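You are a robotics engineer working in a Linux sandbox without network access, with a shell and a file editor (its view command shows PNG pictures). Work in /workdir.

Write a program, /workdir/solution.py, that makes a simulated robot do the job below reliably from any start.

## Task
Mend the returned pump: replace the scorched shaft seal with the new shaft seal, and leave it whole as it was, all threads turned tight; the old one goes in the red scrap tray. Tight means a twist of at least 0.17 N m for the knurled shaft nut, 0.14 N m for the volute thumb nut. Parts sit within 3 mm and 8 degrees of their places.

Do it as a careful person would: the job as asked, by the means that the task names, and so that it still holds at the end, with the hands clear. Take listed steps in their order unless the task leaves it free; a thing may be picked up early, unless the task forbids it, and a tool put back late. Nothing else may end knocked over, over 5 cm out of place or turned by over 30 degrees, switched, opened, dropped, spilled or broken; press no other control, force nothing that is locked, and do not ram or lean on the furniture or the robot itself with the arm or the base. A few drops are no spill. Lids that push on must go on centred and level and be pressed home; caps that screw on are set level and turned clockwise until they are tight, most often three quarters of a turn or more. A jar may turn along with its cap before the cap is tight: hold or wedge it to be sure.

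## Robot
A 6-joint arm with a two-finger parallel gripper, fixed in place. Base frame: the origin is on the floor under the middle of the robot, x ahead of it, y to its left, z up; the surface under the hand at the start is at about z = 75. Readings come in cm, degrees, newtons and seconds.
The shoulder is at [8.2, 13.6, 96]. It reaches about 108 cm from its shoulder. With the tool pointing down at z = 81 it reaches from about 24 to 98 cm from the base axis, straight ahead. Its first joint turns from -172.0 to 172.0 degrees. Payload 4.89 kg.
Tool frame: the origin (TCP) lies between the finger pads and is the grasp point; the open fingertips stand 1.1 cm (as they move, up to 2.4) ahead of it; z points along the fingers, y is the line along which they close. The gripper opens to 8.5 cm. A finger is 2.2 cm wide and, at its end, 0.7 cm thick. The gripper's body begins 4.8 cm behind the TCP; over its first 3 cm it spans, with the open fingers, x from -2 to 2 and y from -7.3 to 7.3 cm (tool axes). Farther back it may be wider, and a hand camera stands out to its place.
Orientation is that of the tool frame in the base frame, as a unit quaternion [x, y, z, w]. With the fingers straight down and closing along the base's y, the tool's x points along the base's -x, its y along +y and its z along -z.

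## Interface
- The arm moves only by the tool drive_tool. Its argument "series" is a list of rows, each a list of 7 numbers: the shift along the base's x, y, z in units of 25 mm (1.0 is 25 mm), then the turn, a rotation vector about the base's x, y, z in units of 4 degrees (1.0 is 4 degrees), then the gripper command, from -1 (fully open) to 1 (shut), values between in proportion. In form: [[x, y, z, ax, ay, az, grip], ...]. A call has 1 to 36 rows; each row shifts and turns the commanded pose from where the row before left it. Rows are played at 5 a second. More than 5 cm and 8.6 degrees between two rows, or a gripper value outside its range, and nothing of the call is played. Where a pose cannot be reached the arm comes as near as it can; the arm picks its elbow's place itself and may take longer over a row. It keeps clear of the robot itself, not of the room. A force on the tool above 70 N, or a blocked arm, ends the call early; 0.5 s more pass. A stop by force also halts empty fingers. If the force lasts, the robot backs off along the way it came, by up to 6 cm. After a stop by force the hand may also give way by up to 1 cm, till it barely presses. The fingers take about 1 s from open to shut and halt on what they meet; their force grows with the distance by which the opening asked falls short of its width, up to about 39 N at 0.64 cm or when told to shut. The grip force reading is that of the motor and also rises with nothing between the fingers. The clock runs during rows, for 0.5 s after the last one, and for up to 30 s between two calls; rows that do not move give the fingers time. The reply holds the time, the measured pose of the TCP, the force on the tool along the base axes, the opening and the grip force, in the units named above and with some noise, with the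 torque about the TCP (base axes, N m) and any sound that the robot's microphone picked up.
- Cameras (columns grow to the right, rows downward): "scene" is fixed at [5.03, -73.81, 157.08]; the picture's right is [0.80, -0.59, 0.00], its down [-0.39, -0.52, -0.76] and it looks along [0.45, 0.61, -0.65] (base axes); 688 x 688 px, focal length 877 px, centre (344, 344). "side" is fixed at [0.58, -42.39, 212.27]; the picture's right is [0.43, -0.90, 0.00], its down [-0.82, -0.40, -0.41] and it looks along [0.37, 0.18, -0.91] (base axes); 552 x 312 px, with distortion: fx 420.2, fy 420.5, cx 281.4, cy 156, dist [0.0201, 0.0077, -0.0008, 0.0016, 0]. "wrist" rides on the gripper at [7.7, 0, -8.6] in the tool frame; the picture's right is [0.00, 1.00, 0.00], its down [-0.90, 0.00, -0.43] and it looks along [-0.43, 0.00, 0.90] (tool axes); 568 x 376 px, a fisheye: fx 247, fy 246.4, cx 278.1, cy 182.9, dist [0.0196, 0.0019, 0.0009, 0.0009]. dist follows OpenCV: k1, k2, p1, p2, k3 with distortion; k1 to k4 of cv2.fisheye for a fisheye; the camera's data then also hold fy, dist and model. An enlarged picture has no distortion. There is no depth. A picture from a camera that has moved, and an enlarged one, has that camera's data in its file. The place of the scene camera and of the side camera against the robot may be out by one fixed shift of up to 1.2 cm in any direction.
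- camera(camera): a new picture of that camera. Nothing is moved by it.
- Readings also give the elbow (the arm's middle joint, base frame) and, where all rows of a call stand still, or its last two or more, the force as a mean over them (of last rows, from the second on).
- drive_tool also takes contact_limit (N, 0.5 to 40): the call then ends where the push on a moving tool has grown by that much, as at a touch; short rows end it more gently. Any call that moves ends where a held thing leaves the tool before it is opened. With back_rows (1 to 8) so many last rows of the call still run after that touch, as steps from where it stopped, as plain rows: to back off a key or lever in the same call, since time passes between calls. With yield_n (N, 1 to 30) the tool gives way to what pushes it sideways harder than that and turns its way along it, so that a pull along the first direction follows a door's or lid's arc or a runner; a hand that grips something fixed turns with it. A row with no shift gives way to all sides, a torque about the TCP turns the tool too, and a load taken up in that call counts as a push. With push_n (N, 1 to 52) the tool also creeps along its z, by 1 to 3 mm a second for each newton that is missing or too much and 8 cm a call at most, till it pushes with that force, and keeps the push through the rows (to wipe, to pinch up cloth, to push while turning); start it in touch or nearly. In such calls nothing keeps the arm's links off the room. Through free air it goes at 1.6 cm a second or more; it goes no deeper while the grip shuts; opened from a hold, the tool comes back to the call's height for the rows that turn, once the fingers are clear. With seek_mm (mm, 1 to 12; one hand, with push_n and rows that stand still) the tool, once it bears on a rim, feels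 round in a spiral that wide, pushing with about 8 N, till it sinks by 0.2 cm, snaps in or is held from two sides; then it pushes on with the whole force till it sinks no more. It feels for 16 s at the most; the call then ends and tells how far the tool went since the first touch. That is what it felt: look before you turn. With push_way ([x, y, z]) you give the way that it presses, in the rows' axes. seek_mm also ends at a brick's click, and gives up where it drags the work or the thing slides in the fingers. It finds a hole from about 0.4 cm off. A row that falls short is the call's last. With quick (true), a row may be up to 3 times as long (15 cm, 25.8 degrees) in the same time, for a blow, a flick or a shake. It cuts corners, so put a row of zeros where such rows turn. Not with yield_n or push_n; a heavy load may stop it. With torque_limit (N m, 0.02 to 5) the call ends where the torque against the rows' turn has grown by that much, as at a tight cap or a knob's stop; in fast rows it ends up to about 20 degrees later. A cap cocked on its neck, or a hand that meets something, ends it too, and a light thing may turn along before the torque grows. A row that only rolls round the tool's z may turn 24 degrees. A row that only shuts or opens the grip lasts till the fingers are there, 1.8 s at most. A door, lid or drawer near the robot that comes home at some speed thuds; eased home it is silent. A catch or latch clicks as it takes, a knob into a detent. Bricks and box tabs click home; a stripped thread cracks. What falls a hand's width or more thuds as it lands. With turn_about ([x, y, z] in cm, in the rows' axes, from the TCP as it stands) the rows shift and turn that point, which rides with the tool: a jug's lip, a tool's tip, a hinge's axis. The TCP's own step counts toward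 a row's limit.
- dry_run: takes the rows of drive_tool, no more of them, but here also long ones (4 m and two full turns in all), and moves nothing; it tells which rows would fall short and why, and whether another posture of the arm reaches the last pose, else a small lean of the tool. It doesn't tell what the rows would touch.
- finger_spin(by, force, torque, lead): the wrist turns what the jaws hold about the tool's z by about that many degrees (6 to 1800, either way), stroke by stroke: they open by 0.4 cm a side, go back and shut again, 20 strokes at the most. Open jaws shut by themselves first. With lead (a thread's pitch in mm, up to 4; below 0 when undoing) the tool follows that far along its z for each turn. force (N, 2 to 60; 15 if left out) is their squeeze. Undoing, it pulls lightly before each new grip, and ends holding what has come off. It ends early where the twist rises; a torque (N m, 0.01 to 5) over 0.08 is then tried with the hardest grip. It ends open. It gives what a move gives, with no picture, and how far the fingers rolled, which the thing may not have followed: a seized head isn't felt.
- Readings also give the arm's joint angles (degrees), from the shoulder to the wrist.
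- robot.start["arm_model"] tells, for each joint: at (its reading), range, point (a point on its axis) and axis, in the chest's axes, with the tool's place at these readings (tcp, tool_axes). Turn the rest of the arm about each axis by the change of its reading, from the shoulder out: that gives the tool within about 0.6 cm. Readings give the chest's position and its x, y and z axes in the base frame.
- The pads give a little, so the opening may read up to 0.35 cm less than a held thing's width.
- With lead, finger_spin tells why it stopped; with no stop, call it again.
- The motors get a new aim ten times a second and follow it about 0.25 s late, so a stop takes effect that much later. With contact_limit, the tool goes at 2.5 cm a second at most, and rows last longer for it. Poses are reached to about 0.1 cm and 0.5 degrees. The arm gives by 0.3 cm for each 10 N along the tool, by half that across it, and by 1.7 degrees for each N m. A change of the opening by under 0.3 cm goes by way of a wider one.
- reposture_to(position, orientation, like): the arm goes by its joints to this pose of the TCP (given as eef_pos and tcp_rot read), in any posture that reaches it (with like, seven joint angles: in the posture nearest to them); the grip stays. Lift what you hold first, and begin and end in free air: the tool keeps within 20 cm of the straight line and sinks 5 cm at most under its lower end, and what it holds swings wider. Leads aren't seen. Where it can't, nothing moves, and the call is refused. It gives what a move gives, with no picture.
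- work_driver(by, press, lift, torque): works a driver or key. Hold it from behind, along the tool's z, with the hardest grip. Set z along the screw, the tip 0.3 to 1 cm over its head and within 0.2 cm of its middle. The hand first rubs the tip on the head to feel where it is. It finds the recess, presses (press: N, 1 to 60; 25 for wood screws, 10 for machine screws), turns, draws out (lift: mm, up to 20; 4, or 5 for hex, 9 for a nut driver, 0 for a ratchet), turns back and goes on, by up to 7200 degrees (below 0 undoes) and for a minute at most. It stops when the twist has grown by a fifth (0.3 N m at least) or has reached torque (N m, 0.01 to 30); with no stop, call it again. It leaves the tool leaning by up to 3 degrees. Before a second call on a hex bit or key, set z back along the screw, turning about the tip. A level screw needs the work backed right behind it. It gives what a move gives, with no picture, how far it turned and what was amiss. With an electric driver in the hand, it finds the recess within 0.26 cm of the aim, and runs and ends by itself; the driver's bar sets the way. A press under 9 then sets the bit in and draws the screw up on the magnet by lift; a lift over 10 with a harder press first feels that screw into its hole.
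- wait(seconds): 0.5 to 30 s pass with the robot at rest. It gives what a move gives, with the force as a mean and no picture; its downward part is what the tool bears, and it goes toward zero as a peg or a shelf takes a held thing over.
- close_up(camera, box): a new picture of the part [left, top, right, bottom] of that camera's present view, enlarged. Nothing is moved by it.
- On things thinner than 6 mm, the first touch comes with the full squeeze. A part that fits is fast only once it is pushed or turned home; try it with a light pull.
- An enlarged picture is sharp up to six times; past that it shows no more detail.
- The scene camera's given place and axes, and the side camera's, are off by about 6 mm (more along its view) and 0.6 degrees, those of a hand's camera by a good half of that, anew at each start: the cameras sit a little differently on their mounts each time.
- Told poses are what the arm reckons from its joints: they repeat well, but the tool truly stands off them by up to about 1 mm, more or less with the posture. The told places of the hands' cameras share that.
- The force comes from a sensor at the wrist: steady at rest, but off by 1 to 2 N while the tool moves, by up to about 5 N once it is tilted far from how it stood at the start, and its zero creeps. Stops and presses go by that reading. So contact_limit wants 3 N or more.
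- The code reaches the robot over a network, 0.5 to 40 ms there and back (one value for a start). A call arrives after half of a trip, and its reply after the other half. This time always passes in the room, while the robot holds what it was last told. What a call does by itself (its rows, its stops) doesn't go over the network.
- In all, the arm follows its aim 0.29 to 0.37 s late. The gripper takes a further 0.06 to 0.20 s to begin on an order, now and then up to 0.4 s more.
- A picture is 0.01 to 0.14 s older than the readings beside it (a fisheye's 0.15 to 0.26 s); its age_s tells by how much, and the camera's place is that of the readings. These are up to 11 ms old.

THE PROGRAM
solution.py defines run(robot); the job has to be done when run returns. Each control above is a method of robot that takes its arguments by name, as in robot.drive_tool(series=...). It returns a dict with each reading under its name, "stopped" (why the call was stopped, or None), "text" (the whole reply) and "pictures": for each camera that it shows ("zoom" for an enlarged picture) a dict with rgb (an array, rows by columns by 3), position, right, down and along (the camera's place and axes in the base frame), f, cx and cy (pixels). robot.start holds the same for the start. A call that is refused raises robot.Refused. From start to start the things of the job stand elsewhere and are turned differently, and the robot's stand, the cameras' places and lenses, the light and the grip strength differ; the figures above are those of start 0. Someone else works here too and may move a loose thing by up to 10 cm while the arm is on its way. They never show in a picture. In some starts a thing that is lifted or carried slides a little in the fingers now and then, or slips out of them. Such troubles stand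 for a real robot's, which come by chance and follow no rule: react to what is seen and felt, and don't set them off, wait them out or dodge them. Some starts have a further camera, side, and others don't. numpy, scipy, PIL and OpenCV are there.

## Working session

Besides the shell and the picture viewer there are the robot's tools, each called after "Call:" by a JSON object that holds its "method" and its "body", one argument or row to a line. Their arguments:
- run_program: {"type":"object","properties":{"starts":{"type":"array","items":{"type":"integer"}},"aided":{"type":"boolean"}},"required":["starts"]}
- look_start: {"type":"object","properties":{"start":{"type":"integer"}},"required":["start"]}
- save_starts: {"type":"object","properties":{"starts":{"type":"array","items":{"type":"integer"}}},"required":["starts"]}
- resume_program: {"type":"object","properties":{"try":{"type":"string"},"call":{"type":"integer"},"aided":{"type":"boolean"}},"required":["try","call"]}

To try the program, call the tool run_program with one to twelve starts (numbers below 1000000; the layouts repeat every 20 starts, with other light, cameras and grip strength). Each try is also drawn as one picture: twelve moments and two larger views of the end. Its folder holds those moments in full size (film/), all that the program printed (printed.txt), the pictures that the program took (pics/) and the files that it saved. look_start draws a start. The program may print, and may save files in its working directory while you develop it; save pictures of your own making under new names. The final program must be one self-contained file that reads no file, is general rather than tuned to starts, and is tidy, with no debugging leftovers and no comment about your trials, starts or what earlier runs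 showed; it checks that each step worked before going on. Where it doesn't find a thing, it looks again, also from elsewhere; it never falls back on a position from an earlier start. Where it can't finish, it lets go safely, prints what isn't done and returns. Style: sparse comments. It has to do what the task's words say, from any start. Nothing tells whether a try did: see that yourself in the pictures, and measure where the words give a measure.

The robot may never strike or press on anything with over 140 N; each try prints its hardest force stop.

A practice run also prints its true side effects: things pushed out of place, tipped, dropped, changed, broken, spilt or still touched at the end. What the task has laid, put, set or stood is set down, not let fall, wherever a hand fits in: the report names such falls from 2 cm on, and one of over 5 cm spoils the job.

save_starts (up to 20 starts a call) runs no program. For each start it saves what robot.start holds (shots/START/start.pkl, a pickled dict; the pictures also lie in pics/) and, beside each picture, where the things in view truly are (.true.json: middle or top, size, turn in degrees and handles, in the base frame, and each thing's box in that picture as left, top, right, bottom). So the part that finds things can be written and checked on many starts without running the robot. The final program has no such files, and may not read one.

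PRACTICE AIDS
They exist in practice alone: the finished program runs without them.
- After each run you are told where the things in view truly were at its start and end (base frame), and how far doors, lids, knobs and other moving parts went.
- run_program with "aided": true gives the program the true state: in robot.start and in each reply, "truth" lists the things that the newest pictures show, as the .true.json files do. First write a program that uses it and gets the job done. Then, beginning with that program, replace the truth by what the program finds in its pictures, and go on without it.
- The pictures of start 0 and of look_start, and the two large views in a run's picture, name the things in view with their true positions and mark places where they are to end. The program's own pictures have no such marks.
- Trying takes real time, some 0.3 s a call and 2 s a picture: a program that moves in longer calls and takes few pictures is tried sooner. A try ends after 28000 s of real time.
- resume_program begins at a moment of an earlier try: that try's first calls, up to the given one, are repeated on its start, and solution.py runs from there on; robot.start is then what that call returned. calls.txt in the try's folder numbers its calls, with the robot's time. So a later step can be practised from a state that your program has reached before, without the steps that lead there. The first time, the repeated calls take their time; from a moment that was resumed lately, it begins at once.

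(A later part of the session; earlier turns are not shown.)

View /workdir/t.png

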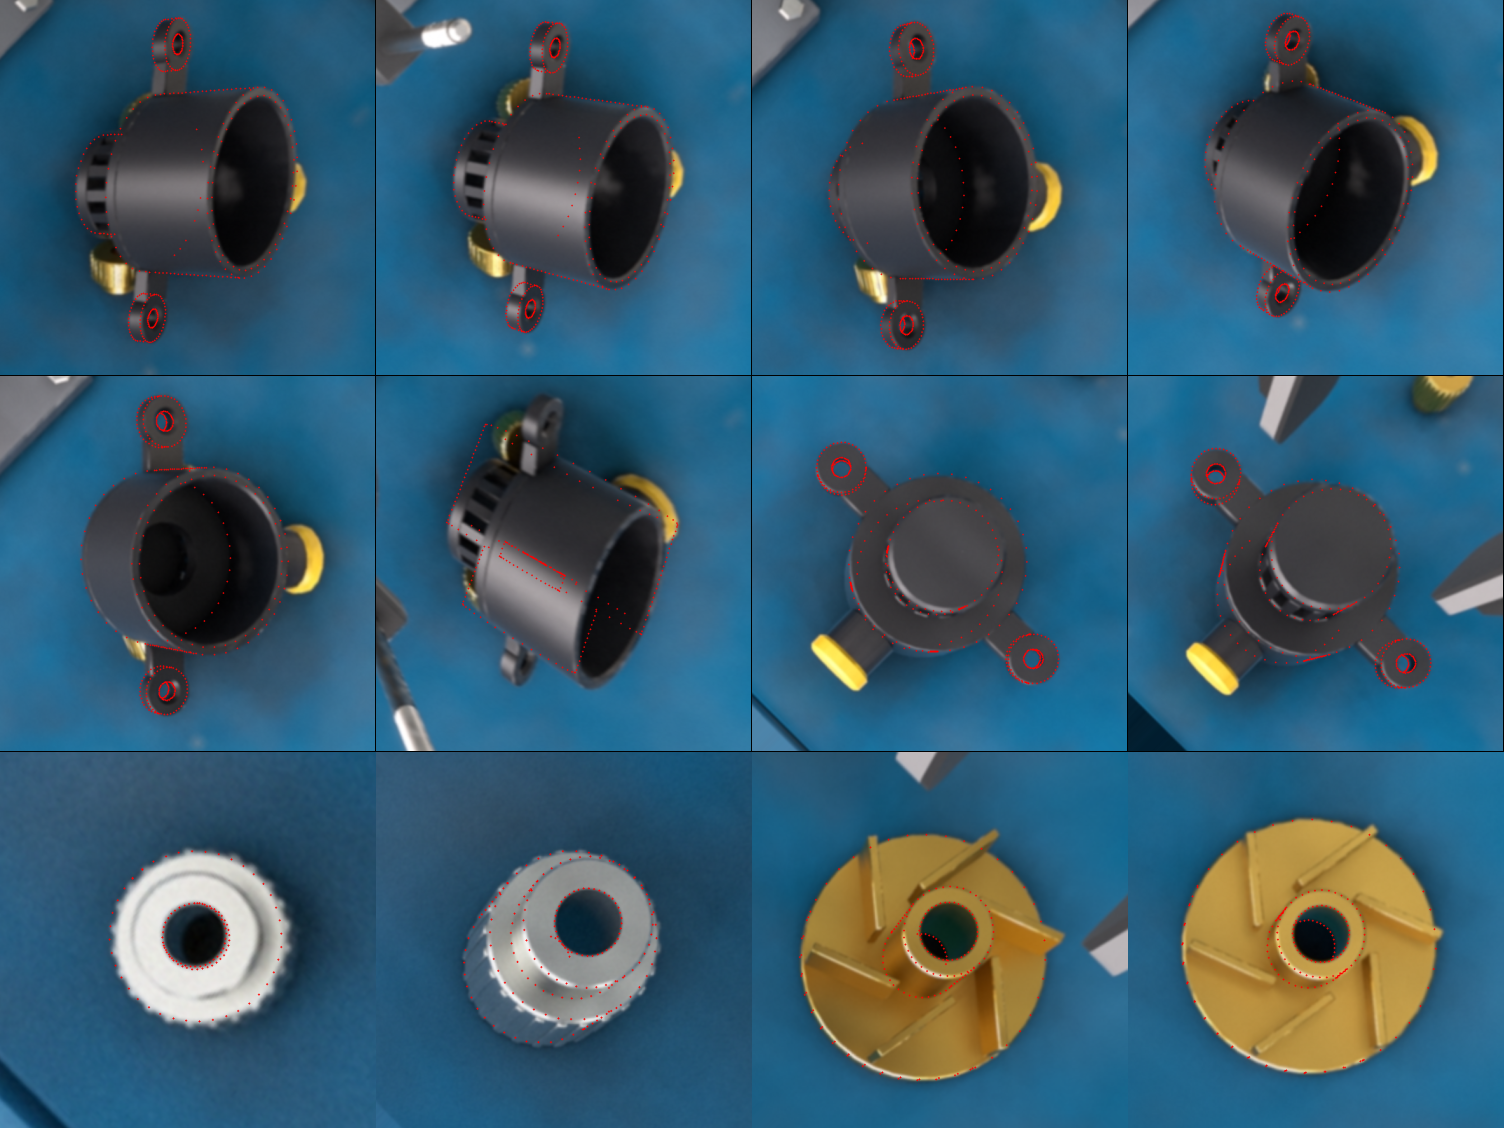

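```bash
cd /workdir && ls && wc -l p?.py && cat p0.py
```

```text
__pycache__
aided.py
bak
clean.py
dev
devlib.py
e1.py
e2.py
e3.py
e4.py
e5.py
e6.py
e7.py
geo.py
lg.sh
m0.png
m1.png
mk.sh
mont.py
mv.sh
p0.py
p1.py
p2.py
p3.py
p4.py
pics
runs
shots
solution.py
start0
t.png
tile.py
vis.py
vis2.py
vw.py
   76 p0.py
  360 p1.py
  177 p2.py
  323 p3.py
  421 p4.py
 1357 total
"""Replaces the shaft seal of a pump. Lengths are in cm, angles in degrees."""
import itertools
from collections import Counter
from dataclasses import dataclass, field, replace
from functools import cached_property, lru_cache

import cv2
import numpy as np
from scipy.optimize import least_squares
from scipy.spatial.transform import Rotation

UP = np.array([0.0, 0.0, 1.0])
BENCH = 75.0  # first guess of its height
STUD = 5.4  # from the shaft to either stud
PUMP_TOP = 22.2
STROKE = 165  # wrist roll used, either way
SWIVEL = 105  # beyond this the first joint brings the arm up to the robot's body
PLAY = 1.2  # how much wider than a part the jaws open


def fingertip(opening):
    """How far the fingertips stand ahead of the TCP."""
    return 2.42 - 0.0245 * (opening - 1.1) ** 2


@dataclass(eq=False)
class Kind:
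    tubes: list  # radius, bore, top, foot, sideways offset
    bands: list  # places to grip, the usual one first: level, width, depth on the pads
    seat: float  # its top above the bench when fitted
    lift: float  # from its seat to clear of its post
    rights: float  # lean from which it drops upright by itself
    bulk: tuple = ()  # further boxes: middle, half size, rounding
    golden: bool = False
    pitch: float = 0.0
    tight: float = 0.0

    def __post_init__(self):
        level, self.width, depth = self.bands[0]
        self.over = fingertip(self.width) - depth + level
        self.opening = self.width + PLAY
        self.height = -min(tube[3] for tube in self.tubes)
        self.size = max(tube[0] + abs(tube[4]) for tube in self.tubes)
        self.boxes = [((0, offset, (top + foot) / 2), (0, 0, (top - foot) / 2), radius)
                      for radius, _, top, foot, offset in self.tubes] + list(self.bulk)

    @cached_property
    def points(self):
        return np.vstack([(lattice(np.subtract(middle, half), np.add(middle, half), 0.9)[:, None]
                           + radius * circle(18 if radius else 1)).reshape(-1, 3)
                          for middle, half, radius in self.boxes])


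SEAL = dict(tubes=[(1.25, 0.61, 0, -0.42, 0), (1.29, 0.61, -1.2, -1.8, 0)],
            bands=[(-0.9, 2.6, 0.62)], seat=17.8, lift=5.6, rights=20)
OLD_SEAL, NEW_SEAL = Kind(**SEAL, golden=True), Kind(**SEAL)
IMPELLER = Kind(tubes=[(0.92, 0.595, 0, -1.63, 0), (2.79, 0.595, -1.63, -1.8, 0)],
                bands=[(-0.28, 1.9, 0.27), (-1.6, 5.6, 0.95)], seat=19.6, lift=3.8, rights=75,
                bulk=[((0, 0, -1.1), (0, 0, 0.5), 2.7)], golden=True)
SHAFT_NUT = Kind(tubes=[(1.12, 0.435, 0, -1.22, 0), (0.84, 0.435, -1.22, -1.7, 0)],
                 bands=[(-0.6, 2.4, 0.58)], seat=21.3, lift=2.0, rights=15, pitch=0.125, tight=0.17)
THUMB_NUT = Kind(tubes=[(1.06, 0.335, 0, -1.2, 0), (0.69, 0.335, -1.2, -1.7, 0)],
                 bands=[(-0.6, 2.2, 0.59)], seat=21.7, lift=2.3, rights=15, golden=True, pitch=0.1, tight=0.14)
VOLUTE = Kind(tubes=[(2.04, 0, 0, -2.25, 0), (3.52, 0, -2.25, -2.6, 0), (3.52, 3.22, -2.6, -6.2, 0),
                     (0.98, 0.38, -2.2, -2.7, STUD), (0.98, 0.38, -2.2, -2.7, -STUD)],
              bands=[(-1.1, 4.4, 0.55), (-0.7, 4.4, 0.9), (-4.3, 7.05, 1.0), (-5.4, 7.05, 1.0)],
              seat=PUMP_TOP, lift=6.3, rights=36,
              bulk=[((-4.6, 0, -4.3), (1.2, 1.3, 1.3), 0), ((0, 0, -2.45), (0.7, 4.5, 0.25), 0)])


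class Stuck(Exception):
    pass


class Dropped(Exception):
    pass
```

```bash
cd /workdir && cat p1.py
```

```text
def unit(v):
    return v / np.linalg.norm(v, axis=-1, keepdims=True)


def turn(vector):
    return Rotation.from_rotvec(vector, degrees=True).as_matrix()


def heading(degrees):
    return np.array([np.cos(np.radians(degrees)), np.sin(np.radians(degrees)), 0.0])


def circle(count):
    return np.array([heading(a) for a in np.arange(count) * 360 / count])


def lattice(low, high, spacing):
    """Points on the faces of a box."""
    spans = [np.linspace(a, b, int(np.ceil((b - a) / spacing)) + 1) for a, b in zip(low, high)]
    points = np.array(list(itertools.product(*spans)))
    return points[((points == low) | (points == high)).any(1)]


def lean(axes):
    """The angle of the z axis from straight up."""
    return np.degrees(np.arccos(np.clip(axes[2, 2], -1, 1)))


def bearing(v):
    return np.degrees(np.arctan2(v[1], v[0]))


def wrap(degrees):
    return (degrees + 180) % 360 - 180


def at_height(point, z):
    return np.array([point[0], point[1], z])


def apart(a, b):
    return np.linalg.norm((a - b)[..., :2], axis=-1)


class View:
    """A picture and the place of its camera, corrected by a shift and a turn."""

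    def __init__(self, picture, correction=np.zeros(6)):
        self.picture = picture
        self.rgb = np.ascontiguousarray(picture["rgb"])
        told = np.array([picture[k] for k in ("right", "down", "along")], float).T
        self.eye = picture["position"] + told @ correction[:3]
        self.axes = told @ turn(correction[3:])

    def project(self, points):
        p = self.picture
        x, y, z = np.moveaxis((points - self.eye) @ self.axes, -1, 0)
        r = np.hypot(x, y) + 1e-9
        angle = np.arctan2(r, z)
        if p.get("model") == "fisheye":
            radius = angle * np.polyval([*p["dist"][::-1], 1], angle ** 2)
            radius = np.where(angle < 1.1, radius, 99)
        else:
            radius = np.tan(np.minimum(angle, 1.4))
            if "dist" in p:
                radius = radius * np.polyval([*p["dist"][1::-1], 1], radius ** 2)
        return np.stack([p["f"] * radius * x / r + p["cx"],
                         p.get("fy", p["f"]) * radius * y / r + p["cy"]], -1)

    def shows(self, points):
        pixel = self.project(points)
        return np.all((pixel > 1) & (pixel < np.array(self.rgb.shape[1::-1]) - 2), -1)


class Plan:
    """A view redrawn to scale on a level plane: columns along x, rows along y."""

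    def __init__(self, view, centre, half, step):
        self.view, self.step, self.z = view, step, centre[2]
        ticks = np.arange(2 * round(half / step) + 1) * step
        self.corner = centre[:2] - ticks[-1] / 2
        x, y = np.meshgrid(self.corner[0] + ticks, self.corner[1] + ticks)
        self.points = np.stack([x, y, np.full_like(x, self.z)], -1)
        self.seen = view.shows(self.points)
        shrink = step * view.picture["f"] / np.linalg.norm(centre - view.eye)
        source = cv2.GaussianBlur(view.rgb, (0, 0), max(0.45 * shrink, 0.3))
        self.rgb = cv2.remap(source, view.project(self.points).astype(np.float32), None,
                             cv2.INTER_LINEAR, borderMode=cv2.BORDER_REPLICATE)

    def pixel(self, points):
        ray = points - self.view.eye
        flat = self.view.eye[:2] + ray[..., :2] * (self.z - self.view.eye[2]) / ray[..., 2:]
        return (flat - self.corner) / self.step

    def grain(self):
        """Edge direction at each pixel as a doubled angle, of length 0 to 1."""
        smooth = cv2.GaussianBlur(self.rgb.astype(np.float32), (0, 0), 1.0)
        gx, gy = (cv2.Sobel(smooth, -1, *d, scale=1 / 8) for d in ((1, 0), (0, 1)))
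        power = (gx * gx + gy * gy).sum(-1) + 40
        field = ((gx + 1j * gy) ** 2).sum(-1) / power
        return field * self.seen


@dataclass
class Pose:
    """The middle of a part's top face, and its axes as columns."""
    origin: np.ndarray
    axes: np.ndarray
    fit: float = 0.0  # share of the outline found in a picture
    support: float = 0.0  # grows with the length of outline found, falls with that missed

    def carry(self, local):
        return self.origin + local @ self.axes.T

    def moved(self, change):
        return Pose(self.origin + change[:3], turn(change[3:]) @ self.axes)


def upright(origin, yaw=0.0):
    return Pose(np.array(origin, float), turn(yaw * UP))


def outline(tubes, pose, eye):
    """Visible edge points of a stack of tubes, and their tangents, in the part's frame."""
    eye = (eye - pose.origin) @ pose.axes
    rings = Counter((r, offset, z) for radius, bore, top, foot, offset in tubes
                    for r in (radius, bore) for z in (top, foot) if r)
    ring = circle(40)
    points = [[0, offset, z] + r * ring for (r, offset, z), count in rings.items() if count == 1]
    tangents = [np.cross(UP, ring)] * len(points)
    for radius, _, top, foot, offset in tubes:
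        middle = np.array([0, offset, 0])
        if apart(eye, middle) > radius:
            spread = np.degrees(np.arccos(radius / apart(eye, middle)))
            levels = np.arange(foot + 0.08, top, 0.16)[:, None] * UP
            for side in (-spread, spread):
                points.append(middle + radius * heading(bearing(eye - middle) + side) + levels)
                tangents.append(np.tile(UP, (len(levels), 1)))
    points, tangents = np.vstack(points), np.vstack(tangents)
    rays = points[:, None] + unit(eye - points)[:, None] * np.geomspace(0.04, 9, 30)[:, None]
    hidden = np.zeros(len(points), bool)
    for radius, bore, top, foot, offset in tubes:
        r, z = np.hypot(rays[..., 0], rays[..., 1] - offset), rays[..., 2]
        hidden |= ((r < radius - 0.005) & (r > bore + 0.005) & (z < top) & (z > foot)).any(1)
    return points[~hidden], tangents[~hidden]


def drawn(plan, pose, points, tangents):
    pixels = plan.pixel(pose.carry(points))
    along = unit(plan.pixel(pose.carry(points + 0.01 * tangents)) - pixels)
    return pixels, along[:, ::-1] * [-1, 1]


def match(plan, tubes, guesses, reach):
    """Slides each guess over the plan and returns them all at their best places, best first."""
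    span = int(reach / plan.step)
    field = np.pad(plan.grain(), span + 1)
    found = []
    for guess in guesses:
        pixels, normals = drawn(plan, guess, *outline(tubes, guess, plan.view.eye))
        score = np.zeros((2 * span + 1, 2 * span + 1), np.float32)
        for (u, v), (nx, ny) in zip(np.rint(pixels).astype(int) + 1, normals):
            if 0 <= min(u, v) and max(u, v) <= len(plan.rgb):
                patch = field[v:v + 2 * span + 1, u:u + 2 * span + 1]
                score += patch.real * (nx * nx - ny * ny) + patch.imag * 2 * nx * ny
        v, u = np.unravel_index(score.argmax(), score.shape)
        shift = np.array([u - span, v - span, 0]) * plan.step
        found.append(Pose(guess.origin + shift, guess.axes, score.max() / len(pixels)))
    return sorted(found, key=lambda pose: -pose.fit)


def refine(plan, tubes, start, slack):
    """Pulls the outline onto the edges; slack is how far each of six pose values may stray."""
    image = cv2.GaussianBlur(plan.rgb.astype(np.float32), (0, 0), 0.8)
    offsets = np.arange(-12, 12.1, 0.5)
    slack, change = np.array(slack, float), np.zeros(6)
    for width in (4.0, 2.5, 1.6, 1.2):
        pose = start.moved(change * slack)
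        points, tangents = outline(tubes, pose, plan.view.eye)
        pixels, normals = drawn(plan, pose, points, tangents)
        probes = (pixels[:, None] + normals[:, None] * offsets[:, None]).astype(np.float32)
        slope = np.linalg.norm(np.gradient(cv2.remap(image, probes, None, cv2.INTER_LINEAR), axis=1), axis=2)
        peaks = slope * (slope >= np.roll(slope, 1, 1)) * (slope >= np.roll(slope, -1, 1))
        best = np.clip((peaks / (1 + (offsets / width) ** 2) ** 2).argmax(1), 1, len(offsets) - 2)
        a, b, c = (slope[np.arange(len(best)), best + k] for k in (-1, 0, 1))
        gap = offsets[best] + np.clip(0.25 * (c - a) / (2 * b - a - c + 1e-6), -0.25, 0.25)
        edges, weight = pixels + normals * gap[:, None], b / (b + 6)

        def misfit(values):
            moved = plan.pixel(start.moved(values * slack).carry(points))
            return np.r_[weight * ((moved - edges) * normals).sum(1), 0.3 * values]

        change = least_squares(misfit, change, loss="cauchy", f_scale=0.25 * width, max_nfev=12).x
    pose = start.moved(change * slack)
    pixels, normals = drawn(plan, pose, points, tangents)
    field = plan.grain()
    u, v = np.clip(np.rint(pixels).astype(int), 0, len(field) - 1).T
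    agree = (field[v, u] * (normals[:, 0] - 1j * normals[:, 1]) ** 2).real
    close = np.abs(((pixels - edges) * normals).sum(1)) < 2
    pose.fit = float(np.mean(close * np.clip(agree, 0, 1)))
    pose.support = (pose.fit - 0.25) * np.sqrt(len(points))
    return pose


def channels(plan, blur=0.8):
    red, green, blue = np.moveaxis(cv2.GaussianBlur(plan.rgb.astype(np.float32), (0, 0), blur), -1, 0)
    return red, green, blue, (red - blue) / (red + blue + 20)


def golden(plan):
    red, green, _, warmth = channels(plan)
    return (warmth > 0.16) & (green > 0.62 * red)


def around(image, pixel, half):
    return float(cv2.getRectSubPix(image, (2 * half + 1,) * 2, tuple(map(float, pixel))).mean())


def bare_bench(plan):
    warmth = channels(plan)[3]
    bluish = warmth[plan.seen & (warmth < -0.2)]
    return plan.seen & (warmth < (0.42 * np.median(bluish) if bluish.size else -1))


def blobs(plan, mask, least, most):
    """Middles of the mask's patches that have an area between the bounds."""
    _, _, stats, middles = cv2.connectedComponentsWithStats((mask & plan.seen).astype(np.uint8))
    areas = stats[1:, cv2.CC_STAT_AREA] * plan.step ** 2
    return [at_height(plan.corner + m * plan.step, plan.z)
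            for m, area in zip(middles[1:], areas) if least < area < most]


def largest_patch(plan, mask, least):
    contours, _ = cv2.findContours((mask & plan.seen).astype(np.uint8), cv2.RETR_EXTERNAL,
                                   cv2.CHAIN_APPROX_SIMPLE)
    contour = max(contours, key=cv2.contourArea, default=None)
    if contour is None or cv2.contourArea(contour) * plan.step ** 2 < least:
        return None
    return (plan.corner + contour * plan.step).astype(np.float32)


def resting(kind, floor, axes):
    """The pose with these axes in which the part touches the floor, its middle over the given point."""
    return Pose(at_height(floor + kind.height / 2 * axes[:, 2], floor[2] - (kind.points @ axes[2]).min()), axes)


def tipped(yaw, tilt):
    return turn(yaw * UP) @ turn([0, tilt, 0])


def close_plan(view, kind, point, reach, coarse=1):
    step = 0.02 if kind.size < 2 else 0.03 if kind.size < 4 else 0.05
    return Plan(view, point, kind.size + reach + 1.5, coarse * step)


def settled_pose(plan, kind, floor, reach):
    """The best of the poses in which the part stands on an end or, if small, lies on its side."""
    ways = [(yaw, 0) for yaw in range(0, 180, 3)] if kind is VOLUTE else [(0, 0), (0, 180)]
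    if kind.size < 2:
        ways += [(yaw, 90) for yaw in range(0, 360, 10)]
    guesses = match(plan, kind.tubes, [resting(kind, floor, tipped(*way)) for way in ways], reach)
    guesses = guesses[:3] + [guess for guess in guesses[3:] if lean(guess.axes) % 180 < 1 and kind is not VOLUTE]
    return max((refine(plan, kind.tubes, guess, [0.3, 0.3, 0, 0, 0, 3 * (kind is VOLUTE or lean(guess.axes) % 180 > 1)])
                for guess in guesses), key=lambda pose: pose.support)


def tumbled_pose(plan, rough, kind, floor, reach):
    """The best pose at any lean: first the round core, then the turn about its axis."""
    core, free = [tube for tube in kind.tubes if not tube[4]], [0.3, 0.3, 0.1 * kind.size, 4, 4, 4]
    guesses = []
    for tilt in range(15, 181, 15):
        for yaw in np.linspace(0, 360, int(24 * np.sin(np.radians(tilt))) + 1, endpoint=False):
            pose = resting(kind, floor, tipped(yaw, tilt))
            guesses.append(pose)
    poses = [refine(rough, core, guess, free) for guess in match(rough, core, guesses, reach)[:10]]
    poses = [refine(plan, core, pose, free) for pose in sorted(poses, key=lambda p: -p.support)[:3]]
    if kind is VOLUTE:
        spun = [match(rough, kind.tubes, [Pose(pose.origin, pose.axes @ turn(a * UP)) for a in range(0, 180, 4)], 0.15)
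                for pose in poses]
        poses = [refine(plan, kind.tubes, guesses[0], free) for guesses in spun]
    return max(poses, key=lambda pose: pose.support)


def outlet_behind(plan, pose):
    """The volute's pose with x away from the yellow outlet; an unseen outlet is on the far side."""
    ends = pose.carry(np.array([[-5.6, 0, -4.3], [5.6, 0, -4.3]]))
    yellow = golden(plan).astype(np.float32)
    front, rear = (around(yellow, plan.pixel(end), 24) + 0.003 * np.linalg.norm(end - plan.view.eye) for end in ends)
    return replace(pose, axes=pose.axes @ turn(180 * UP)) if rear > front else pose


def coloured_like(plan, kind, pose):
    mask = np.zeros(plan.seen.shape, np.uint8)
    cv2.fillConvexPoly(mask, cv2.convexHull(plan.pixel(pose.carry(kind.points)).astype(np.int32)), 1)
    return mask.any() and (golden(plan)[mask > 0].mean() > 0.15) == kind.golden


def spot_pumps(view, centre, half):
    """Poses at which two brass nuts flank a dark cap with a yellow outlet, likeliest first."""
    plan = Plan(view, centre, half, 0.2)
    green = channels(plan)[1]
    spots = blobs(plan, golden(plan), 1.2, 16)
    found = []
    for a, b in itertools.permutations(spots, 2):
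        if abs(apart(a, b) - 2 * STUD) < 1.3:
            pose = upright((a + b) / 2, bearing(a - b) - 90)
            cap, outlet = plan.pixel(pose.carry(np.array([[0, 0, 0.8], [-5.9, 0, -3.0]])))
            miss = min(np.linalg.norm(plan.pixel(s) - outlet) for s in spots) * plan.step
            shine = [around(green, pixel, 4) / 255 for pixel in (outlet, cap, plan.pixel(a), plan.pixel(b))]
            pose.fit = 1 - (miss + abs(apart(a, b) - 2 * STUD)) / 3 + shine[0] - shine[1] - max(shine[2:])
            found.append(pose)
    return sorted((p for p in found if p.fit > -0.1), key=lambda pose: -pose.fit)


def spot_tray(view, centre):
    plan = Plan(view, centre + 3 * UP, 45, 0.2)
    red, green, blue, warmth = channels(plan)
    patch = largest_patch(plan, (warmth > 0.25) & (green < 0.55 * red), 60)
    if patch is None:
        return None
    middle, size, angle = cv2.minAreaRect(patch)
    if np.abs(np.sort(size) - [10.7, 13.7]).max() > 2.2:
        return None
    return upright(at_height(middle, centre[2]), angle + (90 if size[1] > size[0] else 0))


def spot_leaflet(view, centre, back):
    """The middle of the leaflet's foot, with x pointing behind it."""
    plan = Plan(view, centre, 60, 0.25)
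    bench = bare_bench(plan)
    beyond = (plan.points - centre) @ back > -8
    pale = plan.rgb.min(-1) > max(100, 0.65 * np.percentile(plan.rgb.min(-1)[plan.seen], 98))
    patch = largest_patch(plan, pale & beyond & ~bench, 250)
    if patch is None:
        return None
    corners = cv2.approxPolyDP(cv2.convexHull(patch), 1.0, True)[:, 0]
    feet = [(a, b) for a, b in zip(corners, np.roll(corners, -1, 0))
            if abs(unit(b - a) @ back[:2]) < 0.6 and apart(a, b) > 20]
    if not feet:
        return None
    a, b = sorted(min(feet, key=lambda ends: sum(ends) @ back[:2]),
                  key=lambda end: end @ np.cross(UP, back)[:2])
    return upright(at_height((a + b) / 2, centre[2]), bearing(b - a) - 90) if apart(a, b) > 36 else None


def calibrate(sightings, nuts, doubt):
    """The camera correction and the two nut tops that explain the sightings; doubt is that of their height."""
    def places(values):
        return [nut + [*values[6 + 2 * k:8 + 2 * k], values[10]] for k, nut in enumerate(nuts)]

    def misfit(values):
        tops = places(values)
        errors = [(View(picture, values[:6]).project(tops[k]) - pixel) * 900 / picture["f"]
                  for picture, k, pixel in sightings]
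        return np.r_[np.concatenate(errors), (apart(*tops) - 2 * STUD) / 0.01, values[:6] / 0.3, values[10] / doubt]

    values = least_squares(misfit, np.zeros(11), loss="soft_l1", f_scale=2).x
    return values[:6], places(values)
```

```bash
cd /workdir && cat p2.py
```

```text
def tool(yaw, tilt=0.0):
    """Tool axes with the camera toward yaw; a positive tilt leans the hand away from that side."""
    return turn(yaw * UP) @ np.diag([1.0, -1.0, -1.0]) @ turn([0, tilt, 0])


def opened(width):
    return 1 - 2 * width / 8.5


class Arm:
    def __init__(self, robot):
        self.robot = robot
        self.grip = -1.0
        self.held_width = None
        self.correction = np.zeros(6)
        self.read(robot.start)
        model = robot.start["arm_model"]
        points, axes = np.array(model["point"]), np.array(model["axis"])
        self.shoulder = points[0] + robot.start["chest position"]
        self.sidestep = (points[6] - points[0]) @ axes[1]
        self.neck = (model["tcp"] - points[5]) @ axes[6]
        self.lens = robot.start["pictures"]["wrist"]
        first = View(self.lens)
        self.mount = Pose((first.eye - self.position) @ self.axes, self.axes.T @ first.axes)

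    def read(self, reply):
        self.reply = reply
        self.position = np.array(reply["eef_pos"], float)
        self.axes = Rotation.from_quat(reply["tcp_rot"]).as_matrix()
        self.roll = reply["joint angles"][6]

    def wrist(self, position, pointing):
        """The wrist's middle, its way to the forearm's side, and the tool's x at zero roll."""
        middle = position - self.neck * pointing
        swing = np.arcsin(min(self.sidestep / apart(middle, self.shoulder), 1))
        side = heading(bearing(middle - self.shoulder) - np.degrees(swing) - 90)
        return middle, side, unit(np.cross(pointing, side))

    def roll_at(self, position, axes):
        zero = self.wrist(position, axes[:, 2])[2] @ axes
        return -bearing(zero)

    def reaches(self, position, axes):
        middle, side, back = self.wrist(position, axes[:, 2])
        span = np.linalg.norm(middle + 10 * back + self.sidestep * side - self.shoulder)
        return 22 < span < 78 and abs(self.roll_at(position, axes)) < STROKE + 3

    def between(self, start, end, count):
        """Poses along a straight line that keep the wrist within its roll range."""
        first, last = self.roll_at(*start), self.roll_at(*end)
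        for t in np.linspace(0, 1, count + 1):
            position = start[0] + t * (end[0] - start[0])
            z = unit(start[1][:, 2] * (1 - t) + end[1][:, 2] * t)
            x = turn(z * (first + t * (last - first))) @ self.wrist(position, z)[2]
            yield position, np.column_stack([x, np.cross(z, x), z])

    def drive(self, rows, **options):
        """Plays the rows and tells whether they were stopped."""
        for first in range(0, len(rows), 36):
            series = [[float(value) for value in row] for row in rows[first:first + 36]]
            self.grip = series[-1][6]
            self.read(self.robot.drive_tool(series=series, **options))
            if self.held_width and self.reply["grip_width"] < self.held_width - 0.8:
                raise Dropped
            if self.reply["stopped"]:
                return True
        return False

    def still(self, grip=None, count=1):
        return [[0] * 6 + [self.grip if grip is None else grip]] * count

    def rolling(self, degrees, grip, step=23.9):
        """Rows that turn the upright tool, anticlockwise from above."""
        count = int(abs(degrees) / step) + 1
        return [[0, 0, 0, 0, 0, degrees / count / 4, grip]] * count

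    def follow(self, poses, step=4.0, rest=0, **options):
        rows, start = [], (self.position, self.axes)
        for end in poses:
            for count in itertools.count(int(np.linalg.norm(end[0] - start[0]) / step) + 1):
                way = list(self.between(start, end, count))
                spins = Rotation.from_matrix([b[1] @ a[1].T for a, b in zip(way, way[1:])])
                if spins.magnitude().max() < np.radians(8.3):
                    break
            shift = (end[0] - start[0]) / count / 2.5
            rows += [[*shift, *(spin / 4), self.grip] for spin in spins.as_rotvec(degrees=True)]
            if len(poses) > 1 and np.abs(shift).max() > 0.1:
                rows += self.still()
            start = end
        return self.drive(rows + self.still(count=rest), **options)

    def move(self, position, axes=None, **options):
        return self.follow([(position, self.axes if axes is None else axes)], **options)

    def settle(self, position, axes):
        for _ in range(3):
            if apart(self.position, position) < 0.05:
                return
            self.move(self.position + 0.7 * (position - self.position), axes)

    def feel(self, position, limit=5, step=0.3):
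        """Moves until something is touched; a touch counts once it is felt twice."""
        while self.move(position, step=step, contact_limit=limit):
            touch = self.position
            if self.move(position, step=0.1, contact_limit=3) and np.linalg.norm(self.position - touch) < 0.3:
                return True
        return False

    def open(self, width):
        self.held_width = None
        self.drive(self.still(opened(width)))

    def view(self, picture):
        """A picture of the hand's camera, placed by the TCP reading to which all moves refer."""
        lever = View(picture).axes @ (self.mount.origin @ self.mount.axes)
        return View(dict(picture, position=self.position + lever), self.correction)

    def camera(self):
        return self.view(self.robot.camera(camera="wrist")["pictures"]["wrist"])

    def zoom(self, point, radius):
        right, down, along = (self.axes @ self.mount.axes).T
        view = self.view(dict(self.lens, right=right, down=down, along=along))
        size = np.array(view.rgb.shape[1::-1])
        half = int(np.clip(1.1 * self.lens["f"] * np.arctan(radius / np.linalg.norm(point - view.eye)),
                           47, size[1] // 2))
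        u, v = np.clip(view.project(point), half, size - half).astype(int).tolist()
        reply = self.robot.close_up(camera="wrist", box=[u - half, v - half, u + half, v + half])
        return self.view(reply["pictures"]["zoom"])


@dataclass
class Block:
    """An obstacle: a box about a pose, grown sideways by a radius."""
    pose: Pose
    half: tuple
    radius: float = 0.0

    def distance(self, points):
        beyond = np.abs((points - self.pose.origin) @ self.pose.axes) - self.half
        flat = np.linalg.norm(np.maximum(beyond[..., :2], 0), axis=-1) + np.minimum(beyond[..., :2].max(-1), 0)
        both = np.stack([flat - self.radius, beyond[..., 2]], -1)
        return np.linalg.norm(np.maximum(both, 0), axis=-1) + np.minimum(both.max(-1), 0)

    def shadow(self, plan):
        """The part of a plan that the block hides."""
        corners = np.array(list(itertools.product((-1, 1), repeat=3))) * self.half
        rim = self.radius * np.array([heading(a) for a in range(0, 360, 30)])
        points = self.pose.carry((corners[:, None] + rim).reshape(-1, 3))
        points[:, 2] = np.minimum(points[:, 2], plan.view.eye[2] - 2)
        mask = np.zeros(plan.seen.shape, np.uint8)
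        cv2.fillConvexPoly(mask, cv2.convexHull(plan.pixel(points).astype(np.int32)), 1)
        return mask > 0


def block(pose, middle, half, radius=0.0):
    return Block(Pose(pose.carry(np.array(middle, float)), pose.axes), half, radius)


def hand_points(opening):
    """Points on the fingers, the gripper and its camera, in the tool's frame."""
    half = opening / 2
    boxes = [(-1.1, 1.1, half, half + 0.8, -1.5, FINGERTIP), (-1.9, 1.9, half, half + 2.6, -4.0, -1.5),
             (-2.0, 2.0, 0, min(half + 5, 7.3), -8.0, -4.0), (-3.8, 3.8, 0, 3.8, -20.0, -7.0),
             (3.0, 9.6, 0, 3.0, -13.0, -7.3), (-6.5, -3.0, 0, 3.0, -13.0, -6.0)]
    points = []
    for box in boxes:
        spans = [np.linspace(a, b, int((b - a) / 1.8) + 2) for a, b in zip(box[::2], box[1::2])]
        points += [p for p in itertools.product(*spans) if any(c in (s[0], s[-1]) for c, s in zip(p, spans))]
    return np.vstack([points, np.array(points) * [1, -1, 1]])


def body_points(kind):
    return np.array([[0, offset, z] + radius * heading(a) for radius, _, top, foot, offset in kind.tubes
                     for z in (top, foot) for a in range(0, 360, 30)])
```

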